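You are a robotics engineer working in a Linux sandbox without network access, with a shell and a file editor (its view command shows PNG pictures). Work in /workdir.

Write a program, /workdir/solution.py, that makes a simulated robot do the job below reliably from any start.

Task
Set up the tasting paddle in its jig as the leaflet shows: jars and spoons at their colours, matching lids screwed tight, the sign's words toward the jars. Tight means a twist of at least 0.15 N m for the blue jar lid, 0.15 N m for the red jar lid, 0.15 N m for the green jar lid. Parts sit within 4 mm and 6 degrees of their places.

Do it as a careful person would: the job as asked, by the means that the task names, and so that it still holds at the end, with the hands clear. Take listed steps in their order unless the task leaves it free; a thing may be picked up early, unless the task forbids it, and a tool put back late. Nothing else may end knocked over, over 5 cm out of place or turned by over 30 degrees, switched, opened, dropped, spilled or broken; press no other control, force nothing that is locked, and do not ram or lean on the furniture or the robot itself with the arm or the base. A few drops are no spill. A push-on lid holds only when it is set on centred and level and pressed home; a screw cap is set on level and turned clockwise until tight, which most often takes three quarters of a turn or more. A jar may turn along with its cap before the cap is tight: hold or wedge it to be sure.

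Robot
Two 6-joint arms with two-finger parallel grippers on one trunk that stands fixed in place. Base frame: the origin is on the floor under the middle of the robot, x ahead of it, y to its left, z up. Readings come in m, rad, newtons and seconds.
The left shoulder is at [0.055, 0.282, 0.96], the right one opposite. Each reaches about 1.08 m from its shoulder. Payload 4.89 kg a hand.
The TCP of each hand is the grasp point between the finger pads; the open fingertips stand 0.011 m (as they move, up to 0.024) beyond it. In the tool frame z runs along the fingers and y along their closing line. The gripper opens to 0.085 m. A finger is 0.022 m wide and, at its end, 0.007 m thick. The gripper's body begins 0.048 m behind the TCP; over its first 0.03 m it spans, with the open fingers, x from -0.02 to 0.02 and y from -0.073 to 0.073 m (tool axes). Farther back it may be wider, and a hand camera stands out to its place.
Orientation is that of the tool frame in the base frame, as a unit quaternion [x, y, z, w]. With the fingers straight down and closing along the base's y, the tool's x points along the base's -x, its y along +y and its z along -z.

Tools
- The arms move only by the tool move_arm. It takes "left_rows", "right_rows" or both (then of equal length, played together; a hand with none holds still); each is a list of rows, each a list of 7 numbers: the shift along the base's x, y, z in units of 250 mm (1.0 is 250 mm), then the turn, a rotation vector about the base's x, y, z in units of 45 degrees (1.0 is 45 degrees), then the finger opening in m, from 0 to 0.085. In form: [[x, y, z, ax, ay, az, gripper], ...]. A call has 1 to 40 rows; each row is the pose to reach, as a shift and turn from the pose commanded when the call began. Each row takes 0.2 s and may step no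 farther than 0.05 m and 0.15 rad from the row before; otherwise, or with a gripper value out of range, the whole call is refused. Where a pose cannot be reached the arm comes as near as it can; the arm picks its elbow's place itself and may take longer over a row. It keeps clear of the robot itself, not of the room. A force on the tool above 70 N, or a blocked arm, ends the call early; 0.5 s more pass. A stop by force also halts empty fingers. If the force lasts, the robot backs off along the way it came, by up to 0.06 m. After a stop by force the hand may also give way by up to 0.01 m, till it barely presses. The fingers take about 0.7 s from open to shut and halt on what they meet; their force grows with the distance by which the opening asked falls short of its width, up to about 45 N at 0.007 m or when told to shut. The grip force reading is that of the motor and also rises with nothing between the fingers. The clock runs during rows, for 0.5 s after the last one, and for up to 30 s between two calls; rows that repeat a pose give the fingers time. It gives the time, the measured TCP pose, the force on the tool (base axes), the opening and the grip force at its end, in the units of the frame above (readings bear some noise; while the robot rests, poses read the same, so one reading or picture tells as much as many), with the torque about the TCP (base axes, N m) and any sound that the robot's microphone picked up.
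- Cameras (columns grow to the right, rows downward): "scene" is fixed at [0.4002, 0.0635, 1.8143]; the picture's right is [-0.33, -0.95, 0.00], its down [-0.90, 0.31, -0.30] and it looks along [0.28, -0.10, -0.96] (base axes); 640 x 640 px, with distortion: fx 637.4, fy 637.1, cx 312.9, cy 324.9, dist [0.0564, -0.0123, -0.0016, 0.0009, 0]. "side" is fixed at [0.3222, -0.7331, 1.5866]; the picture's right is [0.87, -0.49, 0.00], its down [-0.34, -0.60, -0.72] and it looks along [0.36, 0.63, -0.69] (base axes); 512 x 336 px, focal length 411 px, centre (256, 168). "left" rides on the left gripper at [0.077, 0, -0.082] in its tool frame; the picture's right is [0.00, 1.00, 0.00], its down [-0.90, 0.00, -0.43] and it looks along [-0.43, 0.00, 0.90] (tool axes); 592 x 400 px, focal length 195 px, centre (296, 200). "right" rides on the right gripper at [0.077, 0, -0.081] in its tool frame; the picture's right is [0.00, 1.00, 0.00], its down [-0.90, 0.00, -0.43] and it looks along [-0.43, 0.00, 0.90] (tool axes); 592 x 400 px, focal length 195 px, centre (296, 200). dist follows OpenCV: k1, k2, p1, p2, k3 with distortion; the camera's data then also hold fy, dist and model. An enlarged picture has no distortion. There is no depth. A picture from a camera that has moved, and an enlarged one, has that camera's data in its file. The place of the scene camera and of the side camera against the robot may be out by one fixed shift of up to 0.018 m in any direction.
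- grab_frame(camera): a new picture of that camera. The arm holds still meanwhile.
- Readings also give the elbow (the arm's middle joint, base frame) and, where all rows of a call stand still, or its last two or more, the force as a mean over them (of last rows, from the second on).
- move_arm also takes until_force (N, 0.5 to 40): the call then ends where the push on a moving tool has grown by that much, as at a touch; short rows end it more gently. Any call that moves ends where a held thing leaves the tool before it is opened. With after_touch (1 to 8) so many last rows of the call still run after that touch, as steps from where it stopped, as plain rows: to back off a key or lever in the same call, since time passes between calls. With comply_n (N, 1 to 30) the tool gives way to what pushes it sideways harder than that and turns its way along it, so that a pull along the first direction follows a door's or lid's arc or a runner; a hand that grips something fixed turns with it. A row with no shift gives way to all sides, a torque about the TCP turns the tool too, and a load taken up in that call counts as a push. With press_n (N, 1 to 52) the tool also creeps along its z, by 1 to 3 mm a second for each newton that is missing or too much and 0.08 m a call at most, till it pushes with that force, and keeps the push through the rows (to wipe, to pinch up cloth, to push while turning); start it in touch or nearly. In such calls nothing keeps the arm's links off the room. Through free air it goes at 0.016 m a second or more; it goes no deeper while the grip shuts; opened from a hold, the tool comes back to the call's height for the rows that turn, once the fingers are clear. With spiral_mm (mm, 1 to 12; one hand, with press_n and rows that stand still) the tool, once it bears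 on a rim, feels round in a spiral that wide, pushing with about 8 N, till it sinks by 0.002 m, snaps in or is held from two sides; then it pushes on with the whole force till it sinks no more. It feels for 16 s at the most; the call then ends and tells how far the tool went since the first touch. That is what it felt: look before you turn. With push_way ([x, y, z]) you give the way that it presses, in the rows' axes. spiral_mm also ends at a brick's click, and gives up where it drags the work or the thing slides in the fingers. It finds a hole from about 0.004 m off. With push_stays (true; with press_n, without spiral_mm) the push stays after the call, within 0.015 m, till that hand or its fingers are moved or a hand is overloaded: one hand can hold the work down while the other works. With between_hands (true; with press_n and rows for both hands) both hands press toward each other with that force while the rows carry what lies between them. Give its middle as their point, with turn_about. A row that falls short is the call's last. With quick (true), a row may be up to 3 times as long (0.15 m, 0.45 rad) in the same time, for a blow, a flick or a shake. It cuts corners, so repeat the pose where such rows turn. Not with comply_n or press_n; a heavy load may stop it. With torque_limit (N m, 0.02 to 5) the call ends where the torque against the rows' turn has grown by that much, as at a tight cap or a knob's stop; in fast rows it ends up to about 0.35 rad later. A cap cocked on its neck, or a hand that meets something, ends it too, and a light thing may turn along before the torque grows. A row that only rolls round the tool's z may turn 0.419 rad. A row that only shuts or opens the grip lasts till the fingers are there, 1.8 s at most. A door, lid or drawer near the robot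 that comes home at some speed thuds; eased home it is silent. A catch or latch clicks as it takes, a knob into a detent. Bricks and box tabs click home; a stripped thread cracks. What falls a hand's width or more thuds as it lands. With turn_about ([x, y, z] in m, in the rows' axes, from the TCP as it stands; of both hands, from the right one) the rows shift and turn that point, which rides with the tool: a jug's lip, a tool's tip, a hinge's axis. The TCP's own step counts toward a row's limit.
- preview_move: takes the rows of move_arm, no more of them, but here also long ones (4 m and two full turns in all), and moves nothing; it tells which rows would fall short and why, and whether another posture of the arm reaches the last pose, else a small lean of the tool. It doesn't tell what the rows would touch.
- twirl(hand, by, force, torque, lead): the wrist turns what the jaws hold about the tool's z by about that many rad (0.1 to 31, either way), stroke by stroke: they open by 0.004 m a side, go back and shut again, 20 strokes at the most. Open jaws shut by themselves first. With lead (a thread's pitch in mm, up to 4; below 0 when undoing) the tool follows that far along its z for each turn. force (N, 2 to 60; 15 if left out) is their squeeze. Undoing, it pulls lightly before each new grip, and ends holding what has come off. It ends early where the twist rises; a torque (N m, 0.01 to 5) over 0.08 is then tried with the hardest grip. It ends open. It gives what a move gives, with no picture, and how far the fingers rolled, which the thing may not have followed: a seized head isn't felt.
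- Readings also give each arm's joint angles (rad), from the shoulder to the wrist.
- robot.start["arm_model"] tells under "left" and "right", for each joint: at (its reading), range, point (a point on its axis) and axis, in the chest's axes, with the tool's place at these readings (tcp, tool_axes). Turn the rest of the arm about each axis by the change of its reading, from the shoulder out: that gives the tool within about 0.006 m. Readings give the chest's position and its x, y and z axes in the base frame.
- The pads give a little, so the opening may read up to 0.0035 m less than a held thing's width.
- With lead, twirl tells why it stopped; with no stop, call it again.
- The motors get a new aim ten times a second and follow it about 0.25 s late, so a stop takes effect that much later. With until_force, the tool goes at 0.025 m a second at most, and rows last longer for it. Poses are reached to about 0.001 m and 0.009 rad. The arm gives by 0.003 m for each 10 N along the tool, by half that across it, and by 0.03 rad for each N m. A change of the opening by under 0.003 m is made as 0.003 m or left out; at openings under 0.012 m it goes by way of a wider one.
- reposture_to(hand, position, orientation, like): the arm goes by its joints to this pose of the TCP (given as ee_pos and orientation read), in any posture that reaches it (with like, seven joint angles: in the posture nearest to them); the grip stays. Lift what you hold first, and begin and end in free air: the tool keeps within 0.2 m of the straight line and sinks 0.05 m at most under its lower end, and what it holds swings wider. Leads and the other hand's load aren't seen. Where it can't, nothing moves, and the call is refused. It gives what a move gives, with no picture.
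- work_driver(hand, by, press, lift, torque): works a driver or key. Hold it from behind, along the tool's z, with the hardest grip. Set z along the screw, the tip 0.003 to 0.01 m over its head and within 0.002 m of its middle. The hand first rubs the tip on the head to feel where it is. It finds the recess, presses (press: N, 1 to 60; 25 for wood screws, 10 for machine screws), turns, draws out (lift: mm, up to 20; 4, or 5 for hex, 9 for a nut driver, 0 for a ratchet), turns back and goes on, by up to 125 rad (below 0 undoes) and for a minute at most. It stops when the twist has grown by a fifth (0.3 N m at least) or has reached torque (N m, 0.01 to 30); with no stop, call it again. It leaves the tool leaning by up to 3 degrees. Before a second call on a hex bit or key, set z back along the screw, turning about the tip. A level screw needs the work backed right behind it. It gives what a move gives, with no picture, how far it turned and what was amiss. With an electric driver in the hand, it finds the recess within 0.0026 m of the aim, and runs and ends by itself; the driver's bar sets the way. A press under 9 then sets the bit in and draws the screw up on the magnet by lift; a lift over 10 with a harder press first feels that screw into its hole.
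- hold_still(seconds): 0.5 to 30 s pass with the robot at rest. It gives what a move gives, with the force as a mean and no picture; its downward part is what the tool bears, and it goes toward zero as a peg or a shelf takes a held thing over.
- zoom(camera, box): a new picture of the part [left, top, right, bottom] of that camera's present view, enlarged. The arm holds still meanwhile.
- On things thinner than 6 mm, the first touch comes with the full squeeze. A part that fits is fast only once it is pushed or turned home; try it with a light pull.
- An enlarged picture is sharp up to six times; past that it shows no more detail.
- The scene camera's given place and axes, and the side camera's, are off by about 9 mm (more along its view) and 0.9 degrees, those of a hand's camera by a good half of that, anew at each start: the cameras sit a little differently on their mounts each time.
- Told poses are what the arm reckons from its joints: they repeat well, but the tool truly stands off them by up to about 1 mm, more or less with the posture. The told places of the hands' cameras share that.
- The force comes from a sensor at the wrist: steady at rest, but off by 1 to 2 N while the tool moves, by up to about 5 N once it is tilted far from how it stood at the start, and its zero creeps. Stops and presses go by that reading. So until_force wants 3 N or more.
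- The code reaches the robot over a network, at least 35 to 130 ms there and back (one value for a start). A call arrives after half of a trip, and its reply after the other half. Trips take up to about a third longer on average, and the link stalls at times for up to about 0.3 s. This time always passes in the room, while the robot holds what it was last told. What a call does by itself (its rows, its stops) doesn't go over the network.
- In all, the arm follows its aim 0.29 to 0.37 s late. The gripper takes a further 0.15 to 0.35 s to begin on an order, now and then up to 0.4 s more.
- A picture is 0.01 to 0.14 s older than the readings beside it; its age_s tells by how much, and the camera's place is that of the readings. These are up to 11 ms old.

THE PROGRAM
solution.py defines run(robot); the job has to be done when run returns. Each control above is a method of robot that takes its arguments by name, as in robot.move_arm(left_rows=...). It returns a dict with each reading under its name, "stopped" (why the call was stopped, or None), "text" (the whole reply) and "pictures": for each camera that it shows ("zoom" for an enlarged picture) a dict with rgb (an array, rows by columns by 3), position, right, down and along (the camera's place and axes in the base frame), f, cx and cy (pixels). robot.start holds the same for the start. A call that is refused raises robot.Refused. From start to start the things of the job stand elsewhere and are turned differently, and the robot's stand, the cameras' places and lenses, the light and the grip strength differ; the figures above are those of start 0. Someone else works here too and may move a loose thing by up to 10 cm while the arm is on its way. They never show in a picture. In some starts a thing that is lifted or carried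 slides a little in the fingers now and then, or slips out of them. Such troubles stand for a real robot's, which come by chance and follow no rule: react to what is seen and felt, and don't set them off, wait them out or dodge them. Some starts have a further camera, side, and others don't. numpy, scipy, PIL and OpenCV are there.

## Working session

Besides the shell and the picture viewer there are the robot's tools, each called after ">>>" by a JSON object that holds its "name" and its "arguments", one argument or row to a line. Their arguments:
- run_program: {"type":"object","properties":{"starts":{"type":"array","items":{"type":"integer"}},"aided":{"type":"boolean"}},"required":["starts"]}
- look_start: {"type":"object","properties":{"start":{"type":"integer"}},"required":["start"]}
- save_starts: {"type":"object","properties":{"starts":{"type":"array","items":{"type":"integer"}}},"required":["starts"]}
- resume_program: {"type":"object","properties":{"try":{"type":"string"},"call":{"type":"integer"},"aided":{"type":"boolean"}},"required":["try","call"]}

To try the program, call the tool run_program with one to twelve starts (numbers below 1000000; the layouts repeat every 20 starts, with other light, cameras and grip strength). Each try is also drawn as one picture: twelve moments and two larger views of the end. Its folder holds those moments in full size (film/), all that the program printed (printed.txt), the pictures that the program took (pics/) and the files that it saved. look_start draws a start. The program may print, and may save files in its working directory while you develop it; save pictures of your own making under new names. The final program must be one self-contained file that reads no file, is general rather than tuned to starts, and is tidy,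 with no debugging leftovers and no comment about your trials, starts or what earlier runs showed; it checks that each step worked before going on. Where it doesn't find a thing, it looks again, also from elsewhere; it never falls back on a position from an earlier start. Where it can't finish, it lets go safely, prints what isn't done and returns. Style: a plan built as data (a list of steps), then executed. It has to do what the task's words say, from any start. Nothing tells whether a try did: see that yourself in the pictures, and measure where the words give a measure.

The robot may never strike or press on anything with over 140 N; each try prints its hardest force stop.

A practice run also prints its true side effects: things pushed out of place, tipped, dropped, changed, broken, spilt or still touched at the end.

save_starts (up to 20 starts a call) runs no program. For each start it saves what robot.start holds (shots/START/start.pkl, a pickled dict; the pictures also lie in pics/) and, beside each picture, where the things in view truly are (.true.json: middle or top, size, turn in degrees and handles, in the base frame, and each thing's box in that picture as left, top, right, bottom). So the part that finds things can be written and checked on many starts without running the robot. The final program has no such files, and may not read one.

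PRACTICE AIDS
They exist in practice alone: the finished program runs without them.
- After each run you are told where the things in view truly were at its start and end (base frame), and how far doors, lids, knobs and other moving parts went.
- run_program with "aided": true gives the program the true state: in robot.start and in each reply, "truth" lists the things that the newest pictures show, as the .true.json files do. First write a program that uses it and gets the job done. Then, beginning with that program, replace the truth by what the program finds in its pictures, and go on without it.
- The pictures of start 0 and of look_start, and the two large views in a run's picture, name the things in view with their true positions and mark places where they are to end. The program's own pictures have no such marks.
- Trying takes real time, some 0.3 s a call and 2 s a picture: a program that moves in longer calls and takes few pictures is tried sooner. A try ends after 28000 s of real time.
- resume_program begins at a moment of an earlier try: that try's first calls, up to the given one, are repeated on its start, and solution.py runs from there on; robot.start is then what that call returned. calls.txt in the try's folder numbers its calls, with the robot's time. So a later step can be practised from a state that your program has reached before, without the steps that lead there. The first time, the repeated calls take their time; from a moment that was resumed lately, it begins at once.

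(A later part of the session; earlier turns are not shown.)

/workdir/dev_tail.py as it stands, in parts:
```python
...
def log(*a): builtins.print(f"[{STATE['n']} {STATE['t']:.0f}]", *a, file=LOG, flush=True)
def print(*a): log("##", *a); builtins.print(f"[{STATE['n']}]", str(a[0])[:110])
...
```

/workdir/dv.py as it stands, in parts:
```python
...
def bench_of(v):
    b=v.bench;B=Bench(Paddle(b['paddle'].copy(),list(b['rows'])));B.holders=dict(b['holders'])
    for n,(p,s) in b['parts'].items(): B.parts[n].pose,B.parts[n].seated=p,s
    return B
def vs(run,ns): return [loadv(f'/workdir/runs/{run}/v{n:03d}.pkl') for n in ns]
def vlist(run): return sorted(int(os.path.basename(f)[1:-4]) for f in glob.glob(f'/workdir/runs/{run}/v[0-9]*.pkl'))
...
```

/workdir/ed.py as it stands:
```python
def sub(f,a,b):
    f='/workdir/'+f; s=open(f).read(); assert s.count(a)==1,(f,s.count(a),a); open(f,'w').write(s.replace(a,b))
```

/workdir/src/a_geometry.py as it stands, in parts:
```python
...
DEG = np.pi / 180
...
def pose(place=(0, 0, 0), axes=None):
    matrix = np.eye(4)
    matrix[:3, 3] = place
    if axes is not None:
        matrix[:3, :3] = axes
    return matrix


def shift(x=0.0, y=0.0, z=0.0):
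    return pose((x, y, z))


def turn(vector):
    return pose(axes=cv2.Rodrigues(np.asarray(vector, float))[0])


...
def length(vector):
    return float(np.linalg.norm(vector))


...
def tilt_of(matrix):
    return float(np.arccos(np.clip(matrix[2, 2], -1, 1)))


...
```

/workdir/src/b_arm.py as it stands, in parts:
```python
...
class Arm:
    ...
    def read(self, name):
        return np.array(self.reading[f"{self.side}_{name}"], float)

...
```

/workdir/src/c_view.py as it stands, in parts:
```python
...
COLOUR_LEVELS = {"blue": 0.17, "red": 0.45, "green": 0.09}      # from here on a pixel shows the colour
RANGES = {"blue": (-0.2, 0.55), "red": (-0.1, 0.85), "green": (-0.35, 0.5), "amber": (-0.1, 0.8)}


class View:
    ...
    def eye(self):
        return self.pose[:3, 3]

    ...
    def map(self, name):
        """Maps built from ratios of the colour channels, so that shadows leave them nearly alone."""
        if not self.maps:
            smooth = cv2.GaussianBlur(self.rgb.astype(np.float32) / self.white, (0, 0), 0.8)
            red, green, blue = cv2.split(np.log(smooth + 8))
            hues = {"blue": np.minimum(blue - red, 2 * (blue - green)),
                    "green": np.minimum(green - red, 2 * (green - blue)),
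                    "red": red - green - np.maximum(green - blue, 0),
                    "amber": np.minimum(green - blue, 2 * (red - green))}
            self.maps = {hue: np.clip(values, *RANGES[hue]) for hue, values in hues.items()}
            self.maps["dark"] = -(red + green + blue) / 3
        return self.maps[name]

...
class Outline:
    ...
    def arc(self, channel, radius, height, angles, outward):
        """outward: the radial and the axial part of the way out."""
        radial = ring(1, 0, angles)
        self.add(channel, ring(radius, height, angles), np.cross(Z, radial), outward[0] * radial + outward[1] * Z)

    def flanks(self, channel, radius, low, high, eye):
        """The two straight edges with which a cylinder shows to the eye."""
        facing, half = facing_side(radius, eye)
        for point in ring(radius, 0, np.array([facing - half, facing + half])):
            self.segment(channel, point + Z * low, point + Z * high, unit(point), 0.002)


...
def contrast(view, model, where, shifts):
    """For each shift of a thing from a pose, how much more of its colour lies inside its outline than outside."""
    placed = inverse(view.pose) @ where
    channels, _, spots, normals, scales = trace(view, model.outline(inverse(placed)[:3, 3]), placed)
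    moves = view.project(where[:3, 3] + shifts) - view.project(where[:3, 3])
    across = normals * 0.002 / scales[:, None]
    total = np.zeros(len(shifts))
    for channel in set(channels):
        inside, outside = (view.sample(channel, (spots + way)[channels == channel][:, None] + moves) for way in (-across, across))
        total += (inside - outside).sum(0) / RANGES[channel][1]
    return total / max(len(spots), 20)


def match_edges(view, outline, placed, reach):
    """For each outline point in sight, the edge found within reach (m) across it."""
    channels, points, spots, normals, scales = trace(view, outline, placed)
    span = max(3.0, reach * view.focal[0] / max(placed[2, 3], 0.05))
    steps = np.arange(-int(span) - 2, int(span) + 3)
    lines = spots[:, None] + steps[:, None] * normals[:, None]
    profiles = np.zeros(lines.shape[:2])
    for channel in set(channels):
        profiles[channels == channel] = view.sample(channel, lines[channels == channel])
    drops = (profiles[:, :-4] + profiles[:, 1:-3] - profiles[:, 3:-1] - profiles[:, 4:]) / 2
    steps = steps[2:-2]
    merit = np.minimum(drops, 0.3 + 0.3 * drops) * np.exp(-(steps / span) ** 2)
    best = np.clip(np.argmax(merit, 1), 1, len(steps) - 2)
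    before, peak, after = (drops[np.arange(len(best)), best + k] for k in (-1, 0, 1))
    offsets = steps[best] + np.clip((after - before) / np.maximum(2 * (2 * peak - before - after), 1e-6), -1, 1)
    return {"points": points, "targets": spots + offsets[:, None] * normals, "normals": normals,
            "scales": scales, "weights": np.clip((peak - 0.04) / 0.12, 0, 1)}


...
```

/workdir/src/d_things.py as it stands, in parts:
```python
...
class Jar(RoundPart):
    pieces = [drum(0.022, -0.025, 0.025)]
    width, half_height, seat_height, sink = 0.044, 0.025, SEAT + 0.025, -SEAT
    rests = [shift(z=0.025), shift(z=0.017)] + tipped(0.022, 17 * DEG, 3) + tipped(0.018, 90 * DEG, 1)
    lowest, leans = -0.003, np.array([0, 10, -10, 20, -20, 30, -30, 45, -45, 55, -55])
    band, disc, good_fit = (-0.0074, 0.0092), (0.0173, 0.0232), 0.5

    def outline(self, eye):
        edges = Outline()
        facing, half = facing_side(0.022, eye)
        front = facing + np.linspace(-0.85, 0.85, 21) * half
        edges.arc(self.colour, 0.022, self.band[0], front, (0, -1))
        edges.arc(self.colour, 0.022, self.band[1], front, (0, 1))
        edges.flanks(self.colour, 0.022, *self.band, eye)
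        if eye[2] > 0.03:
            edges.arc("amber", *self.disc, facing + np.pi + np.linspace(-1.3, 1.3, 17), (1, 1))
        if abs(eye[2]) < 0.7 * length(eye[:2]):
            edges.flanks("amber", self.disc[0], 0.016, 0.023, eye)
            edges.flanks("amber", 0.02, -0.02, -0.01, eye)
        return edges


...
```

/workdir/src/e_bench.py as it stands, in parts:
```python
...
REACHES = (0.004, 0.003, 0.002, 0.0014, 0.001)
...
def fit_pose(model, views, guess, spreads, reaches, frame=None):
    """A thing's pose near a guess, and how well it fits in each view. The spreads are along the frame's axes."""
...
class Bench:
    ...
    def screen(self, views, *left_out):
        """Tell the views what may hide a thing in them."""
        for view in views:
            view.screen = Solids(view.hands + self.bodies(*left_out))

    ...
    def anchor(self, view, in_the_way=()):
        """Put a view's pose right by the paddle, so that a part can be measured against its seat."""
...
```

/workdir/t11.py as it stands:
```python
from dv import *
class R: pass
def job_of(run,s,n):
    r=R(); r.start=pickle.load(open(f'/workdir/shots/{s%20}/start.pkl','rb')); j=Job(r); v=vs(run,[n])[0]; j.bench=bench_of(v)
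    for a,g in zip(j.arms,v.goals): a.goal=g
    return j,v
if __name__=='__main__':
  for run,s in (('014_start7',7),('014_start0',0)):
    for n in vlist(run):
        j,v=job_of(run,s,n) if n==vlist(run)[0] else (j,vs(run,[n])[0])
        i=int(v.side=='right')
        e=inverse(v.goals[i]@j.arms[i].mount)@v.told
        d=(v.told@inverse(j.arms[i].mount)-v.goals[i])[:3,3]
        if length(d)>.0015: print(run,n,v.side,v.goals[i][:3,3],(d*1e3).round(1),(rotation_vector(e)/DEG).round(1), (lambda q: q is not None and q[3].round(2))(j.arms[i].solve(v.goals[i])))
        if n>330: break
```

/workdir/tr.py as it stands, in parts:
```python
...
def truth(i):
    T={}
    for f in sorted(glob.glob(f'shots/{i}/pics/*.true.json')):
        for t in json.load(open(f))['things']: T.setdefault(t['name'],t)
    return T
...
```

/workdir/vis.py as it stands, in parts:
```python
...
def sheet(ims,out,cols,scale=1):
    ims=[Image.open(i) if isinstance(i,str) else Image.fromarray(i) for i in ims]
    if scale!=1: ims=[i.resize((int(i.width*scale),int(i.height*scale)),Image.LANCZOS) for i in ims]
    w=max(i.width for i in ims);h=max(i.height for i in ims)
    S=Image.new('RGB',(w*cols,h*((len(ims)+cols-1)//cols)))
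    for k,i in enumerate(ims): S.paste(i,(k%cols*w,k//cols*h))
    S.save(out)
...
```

View /workdir/tmp/a.png

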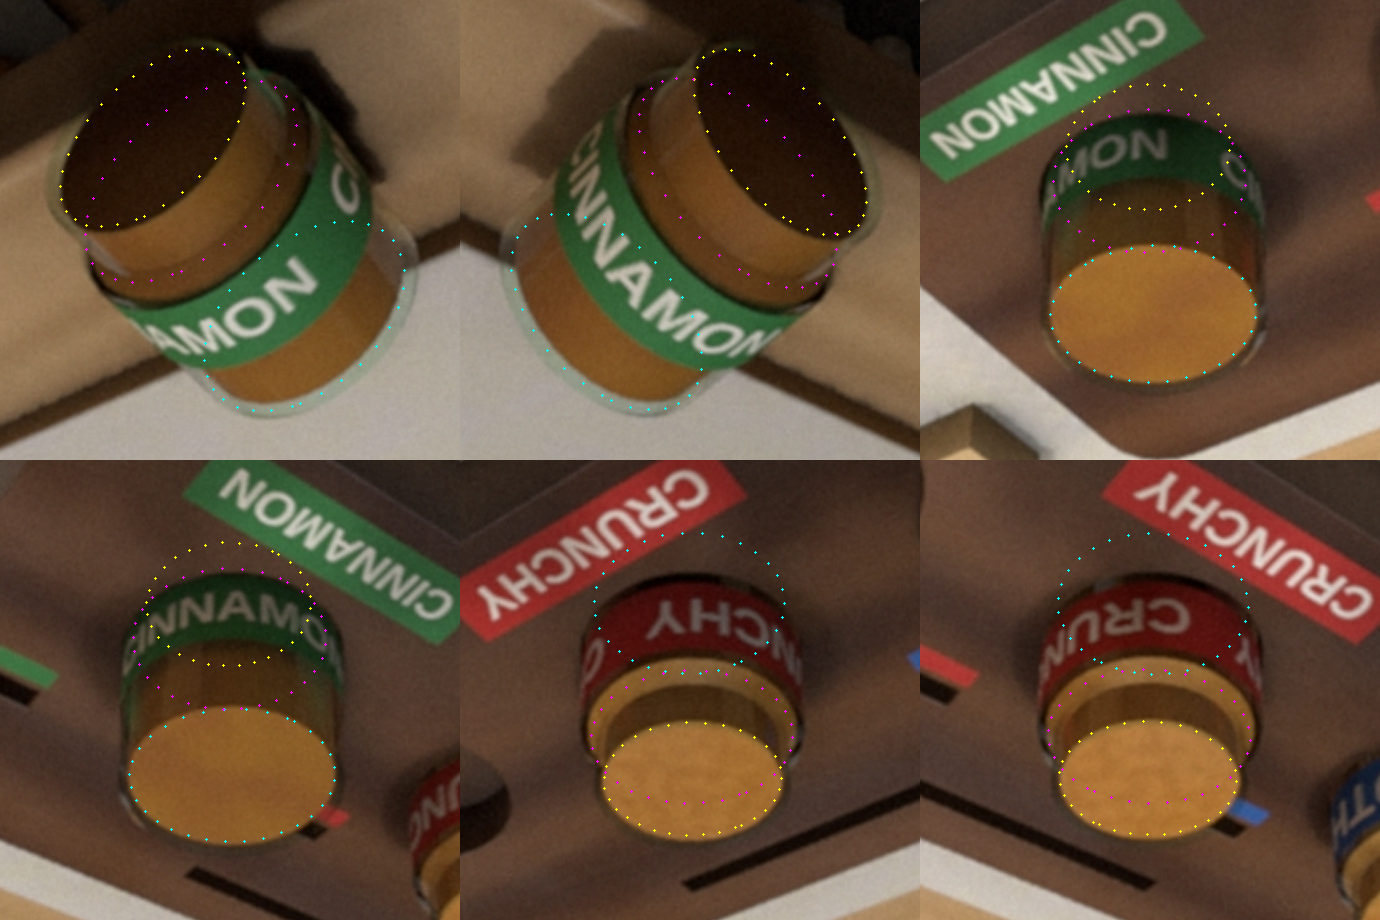

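```bash
cd /workdir; cat t14.py; python - <<'E'
from ed import sub
sub('src/c_view.py','''"amber": (-0.1, 0.8)}''','''"amber": (-0.1, 0.8)}
EITHER_WAY = "shade"        # the map of edges that may be darker or lighter inside''')
sub('src/c_view.py','''self.maps["dark"] = -(red''','''self.maps["dark"] = self.maps[EITHER_WAY] = -(red''')
sub('src/c_view.py','''    for channel in set(channels):
        inside, outside''','''    for channel in set(channels) - {EITHER_WAY}:
        inside, outside''')
sub('src/c_view.py','''    steps = steps[2:-2]
''','''    drops = np.where((channels == EITHER_WAY)[:, None], np.abs(drops), drops)
    steps = steps[2:-2]
''')
sub('src/d_things.py','''    band, disc, good_fit = (-0.0074, 0.0092), (0.0173, 0.0232), 0.5
''','''    band, good_fit = (-0.0074, 0.0092), 0.5
    top, bottom = (0.0173, 0.0232), (0.02, -0.0228)     # radius and height of the ends of its filling
''')
sub('src/d_things.py','''        if eye[2] > 0.03:
            edges.arc("amber", *self.disc, facing + np.pi + np.linspace(-1.3, 1.3, 17), (1, 1))
        if abs(eye[2]) < 0.7 * length(eye[:2]):
            edges.flanks("amber", self.disc[0], 0.016, 0.023, eye)
            edges.flanks("amber", 0.02, -0.02, -0.01, eye)
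''','''        if abs(eye[2]) > 0.04:
            end, out = self.top if eye[2] > 0 else self.bottom, (1, np.sign(eye[2]))
            edges.arc("amber", *end, facing + np.pi + np.linspace(-1.3, 1.3, 13), out)
            edges.arc(EITHER_WAY, *end, facing + np.linspace(-1.9, 1.9, 21), out)
        if abs(eye[2]) < 0.7 * length(eye[:2]):
            edges.flanks("amber", self.top[0], 0.016, 0.023, eye)
            edges.flanks("amber", self.bottom[0], -0.02, -0.01, eye)
''')
E
cat > t23.py <<'E'
from t11 import *
import re
flip=shift(z=.0009)@turn(Y*np.pi)@shift(z=-.0009)
for run in sys.argv[1:]:
    L=open(f'runs/{run}/log.txt').read().split('\n'); al=vlist(run)
    for l in L:
        m=re.match(r'\[(\d+) \d+\] (route|confirm) (\w+ jar)',l)
        if not m: continue
        n=int(m[1]); ns=[k for k in al if k<=n][-2:]; V=vs(run,ns); nxt=vs(run,[[k for k in al if k>n][0]])[0]; B=bench_of(nxt); part=B.parts[m[3]]
        if m[2]=='confirm':
            for v in V: B.anchor(v)
        B.screen(V,part); t=V[1].truth[part.colour+' sample jar']; out=[]
        for g in (part.pose,part.pose@flip):
            w,s=fit_pose(part,V,g,(.005,)*3+(.15,)*3,REACHES); out.append(f"{np.round(s,2)} {((w[:3,3]-t['centre'])*1e3).round(1)} tilt {tilt_of(w)/DEG:.0f}")
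        print(run[4:],m[2][:4],m[3][:5],t['tilt'],*out,sep=' | ')
E
python t23.py 018_start22 016_start2 018_start20 018_start25 017_start11 018_start28
```

```text
# fit quality of every part in view over saved pairs
from t11 import *
import collections
TN = {'jar': '%s sample jar', 'lid': '%s jar lid', 'spoon': '%s tasting spoon'}
def tname(p): return 'tasting sign' if p.name == 'sign' else TN[p.name.split()[1]] % p.colour
def pairs(run,top=10**9):
    ns=[n for n in vlist(run) if n<top]
    for a,b in zip(ns,ns[1:]):
        if b-a==2:
            V=vs(run,(a,b))
            if V[0].side==V[1].side and V[1].bench and not any(V[1].loads): yield V
if __name__=='__main__':
  res=collections.defaultdict(list)
  for run in sys.argv[1:]:
    last=0
    for V in pairs(run,135):
        if V[0].n<30 or V[0].n<=last: continue
        last=V[1].n
        B=bench_of(V[1])
        for part in B.parts.values():
            t=V[1].truth.get(tname(part))
            if t is None or part.seated: continue
            c=np.array(t['centre'])
            if length(c-part.seat(B.paddle)[:3,3])<.02: continue
            B.screen(V,part)
            if min(B.shown(part,v,pose(c)) for v in V)<.7: continue
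            part.pose=pose(c+[.003,-.003,0])
            g=[part.pose]+([] if part.holder is not None else [pose(part.pose[:3,3],r[:3,:3]) for r in part.rests[1:]])
            w,q=B.fit_resting(part,V,g); e=length(w[:3,3]-c)*1e3; dt=abs(tilt_of(w)/DEG-t['tilt'])
            res[part.name].append((q,e,dt))
            if q<.62 or e>5 or dt>7: print(run,V[0].n,part.name,round(q,2),round(e,1),round(tilt_of(w)/DEG),t['tilt'])
  for k,v in sorted(res.items()):
    v=np.array(v); print(k,len(v),'q min/med',v[:,0].min().round(2),np.median(v[:,0]).round(2),'e med/max',np.median(v[:,1]).round(1),v[:,1].max().round(1),'tilt',np.median(v[:,2]).round(1),v[:,2].max().round(1))
start22 | rout | blue  | 0 | [0.86 0.89] [ 0.2  0.3 -0.2] tilt 0 | [0.65 0.74] [-0.   0.3  1.3] tilt 178
start22 | conf | blue  | 0 | [0.82 0.74] [0.  0.6 0.1] tilt 1 | [0.64 0.72] [-0.1  0.8  1. ] tilt 176
start22 | rout | red j | 0 | [0.89 0.87] [ 0.2  0.4 -0.2] tilt 1 | [0.66 0.72] [-0.   0.5  1. ] tilt 178
start22 | conf | red j | 0 | [0.73 0.75] [-0.6 -0.3  0.5] tilt 0 | [0.62 0.6 ] [-0.9 -0.2  1. ] tilt 176
start22 | rout | green | 90 | [0.62 0.63] [-2.   0.2  0.2] tilt 86 | [0.85 0.83] [-0.4  0.1  0.1] tilt 92
start22 | conf | green | 180 | [0.41 0.52] [ 0.6  0.2 -2.3] tilt 4 | [0.83 0.86] [ 0.5  0.1 -0.4] tilt 178
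start2 | rout | blue  | 0 | [0.88 0.89] [0.9 0.4 0.6] tilt 0 | [0.68 0.7 ] [0.8 0.4 1.9] tilt 177
start2 | conf | blue  | 0 | [0.8  0.75] [0.1 0.7 0.2] tilt 1 | [0.57 0.66] [0.2 1.1 0.7] tilt 176
start2 | rout | red j | 0 | [0.89 0.83] [0.8 0.5 0.8] tilt 0 | [0.66 0.68] [0.6 0.5 2. ] tilt 178
start2 | conf | red j | 0 | [0.73 0.75] [-1.   0.4  0.7] tilt 0 | [0.53 0.6 ] [-1.2  0.7  1. ] tilt 175
start2 | rout | green | 90 | [0.87 0.82] [ 0.5 -0.1  0.5] tilt 92 | [0.63 0.66] [-1.2 -0.   0.6] tilt 86
start2 | conf | green | 0 | [0.79 0.86] [-1.  -0.5  0.8] tilt 0 | [0.65 0.59] [-1.4 -0.6  1.6] tilt 176
start20 | rout | blue  | 0 | [0.86 0.91] [-0.3  0.  -0.2] tilt 0 | [0.64 0.67] [-0.4  0.1  1.3] tilt 178
start20 | conf | blue  | 0 | [0.82 0.82] [-0.3 -0.6 -0.5] tilt 1 | [0.63 0.67] [-0.5 -0.6  0.8] tilt 176
start20 | rout | red j | 0 | [0.91 0.89] [-0.3 -0.1 -0.3] tilt 0 | [0.68 0.71] [-0.3 -0.1  1.1] tilt 178
start20 | conf | red j | 0 | [0.74 0.82] [-1.1 -0.   0. ] tilt 0 | [0.66 0.59] [-1.5  0.2  0.9] tilt 175
start20 | rout | green | 13 | [0.84 0.87] [-0.3  0.1 -0.3] tilt 13 | [0.59 0.59] [-0.6  0.1  1. ] tilt 169
start20 | conf | green | 0 | [0.83 0.85] [-1.1 -1.   0.2] tilt 1 | [0.68 0.68] [-1.3 -1.   1.5] tilt 177
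start25 | rout | blue  | 0 | [0.83 0.89] [-0.4  0.6  0.9] tilt 0 | [0.7  0.67] [-0.6  0.7  2.2] tilt 177
start25 | conf | blue  | 0 | [0.83 0.8 ] [-0.5  1.3  0.5] tilt 1 | [0.7  0.67] [-0.6  1.3  1.7] tilt 176
start25 | rout | red j | 13 | [0.83 0.91] [-0.5  0.8  0.8] tilt 13 | [0.65 0.75] [-0.4  0.8  1.8] tilt 165
start25 | conf | red j | 0 | [0.78 0.76] [-0.2  0.7  0.9] tilt 1 | [0.67 0.63] [-0.5  0.7  2.1] tilt 176
start25 | rout | green | 0 | [0.88 0.95] [-0.5  0.4  1.1] tilt 0 | [0.64 0.66] [-0.5  0.5  2.3] tilt 177
start25 | conf | green | 0 | [0.8  0.83] [-0.1  0.1  0.9] tilt 1 | [0.66 0.66] [-0.3  0.   2.1] tilt 177
start11 | rout | blue  | 0 | [0.78 0.89] [1.  0.3 1.5] tilt 1 | [0.66 0.68] [0.8 0.3 3. ] tilt 177
start11 | conf | blue  | 0 | [0.76 0.75] [ 1.  -0.3  1.2] tilt 0 | [0.64 0.61] [ 0.9 -0.2  2.1] tilt 176
start11 | rout | red j | 14 | [0.85 0.76] [1.6 0.1 1.6] tilt 13 | [0.67 0.61] [1.4 0.5 3.2] tilt 167
start11 | conf | red j | 0 | [0.76 0.77] [ 0.4 -0.1  1.2] tilt 0 | [0.61 0.6 ] [ 0.5 -0.   2.3] tilt 177
start11 | rout | green | 0 | [0.89 0.88] [1.4 0.3 1.6] tilt 0 | [0.67 0.64] [1.3 0.4 3. ] tilt 178
start11 | rout | green | 0 | [0.86 0.9 ] [0.3 0.4 1.9] tilt 1 | [0.7 0.7] [0.5 0.5 3.3] tilt 177
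start11 | conf | green | 0 | [0.77 0.8 ] [ 0.7 -0.4  1.2] tilt 1 | [0.66 0.65] [ 0.7 -0.4  2.4] tilt 177
start28 | rout | blue  | 0 | [0.92 0.88] [-1.5  0.3  1. ] tilt 0 | [0.71 0.64] [-1.6  0.4  2.4] tilt 177
start28 | rout | blue  | 0 | [0.86 0.92] [-1.3  0.1  0.8] tilt 0 | [0.65 0.7 ] [-1.4  0.   2.1] tilt 177
start28 | conf | blue  | 0 | [0.82 0.8 ] [-0.8  0.2  0.2] tilt 1 | [0.73 0.69] [-1.   0.3  1.3] tilt 176
start28 | rout | red j | 0 | [0.95 0.93] [-1.5  0.2  1.1] tilt 0 | [0.67 0.78] [-1.5  0.2  2.5] tilt 178
start28 | conf | red j | 0 | [0.75 0.83] [-0.9  0.3  0.6] tilt 1 | [0.71 0.7 ] [-1.3  0.3  1.5] tilt 175
start28 | rout | green | 20 | [0.83 0.85] [-1.7  0.8  1.5] tilt 20 | [0.62 0.58] [-2.   0.9  2.6] tilt 162
start28 | conf | green | 0 | [0.85 0.86] [-0.1 -0.6  0.7] tilt 1 | [0.67 0.68] [-0.2 -0.6  1.9] tilt 177
```

```bash
cd /workdir; python - <<'E'
from t11 import *
run='017_start18'; ns=[n for n in vlist(run) if 240<=n<=263]; print(ns)
V=vs(run,ns)+vs('018_start22',[366,369])
sheet([v.rgb for v in V],'tmp/a.png',3,.8)
E
```

```text
[241, 244, 247, 250, 254, 262, 263]
```

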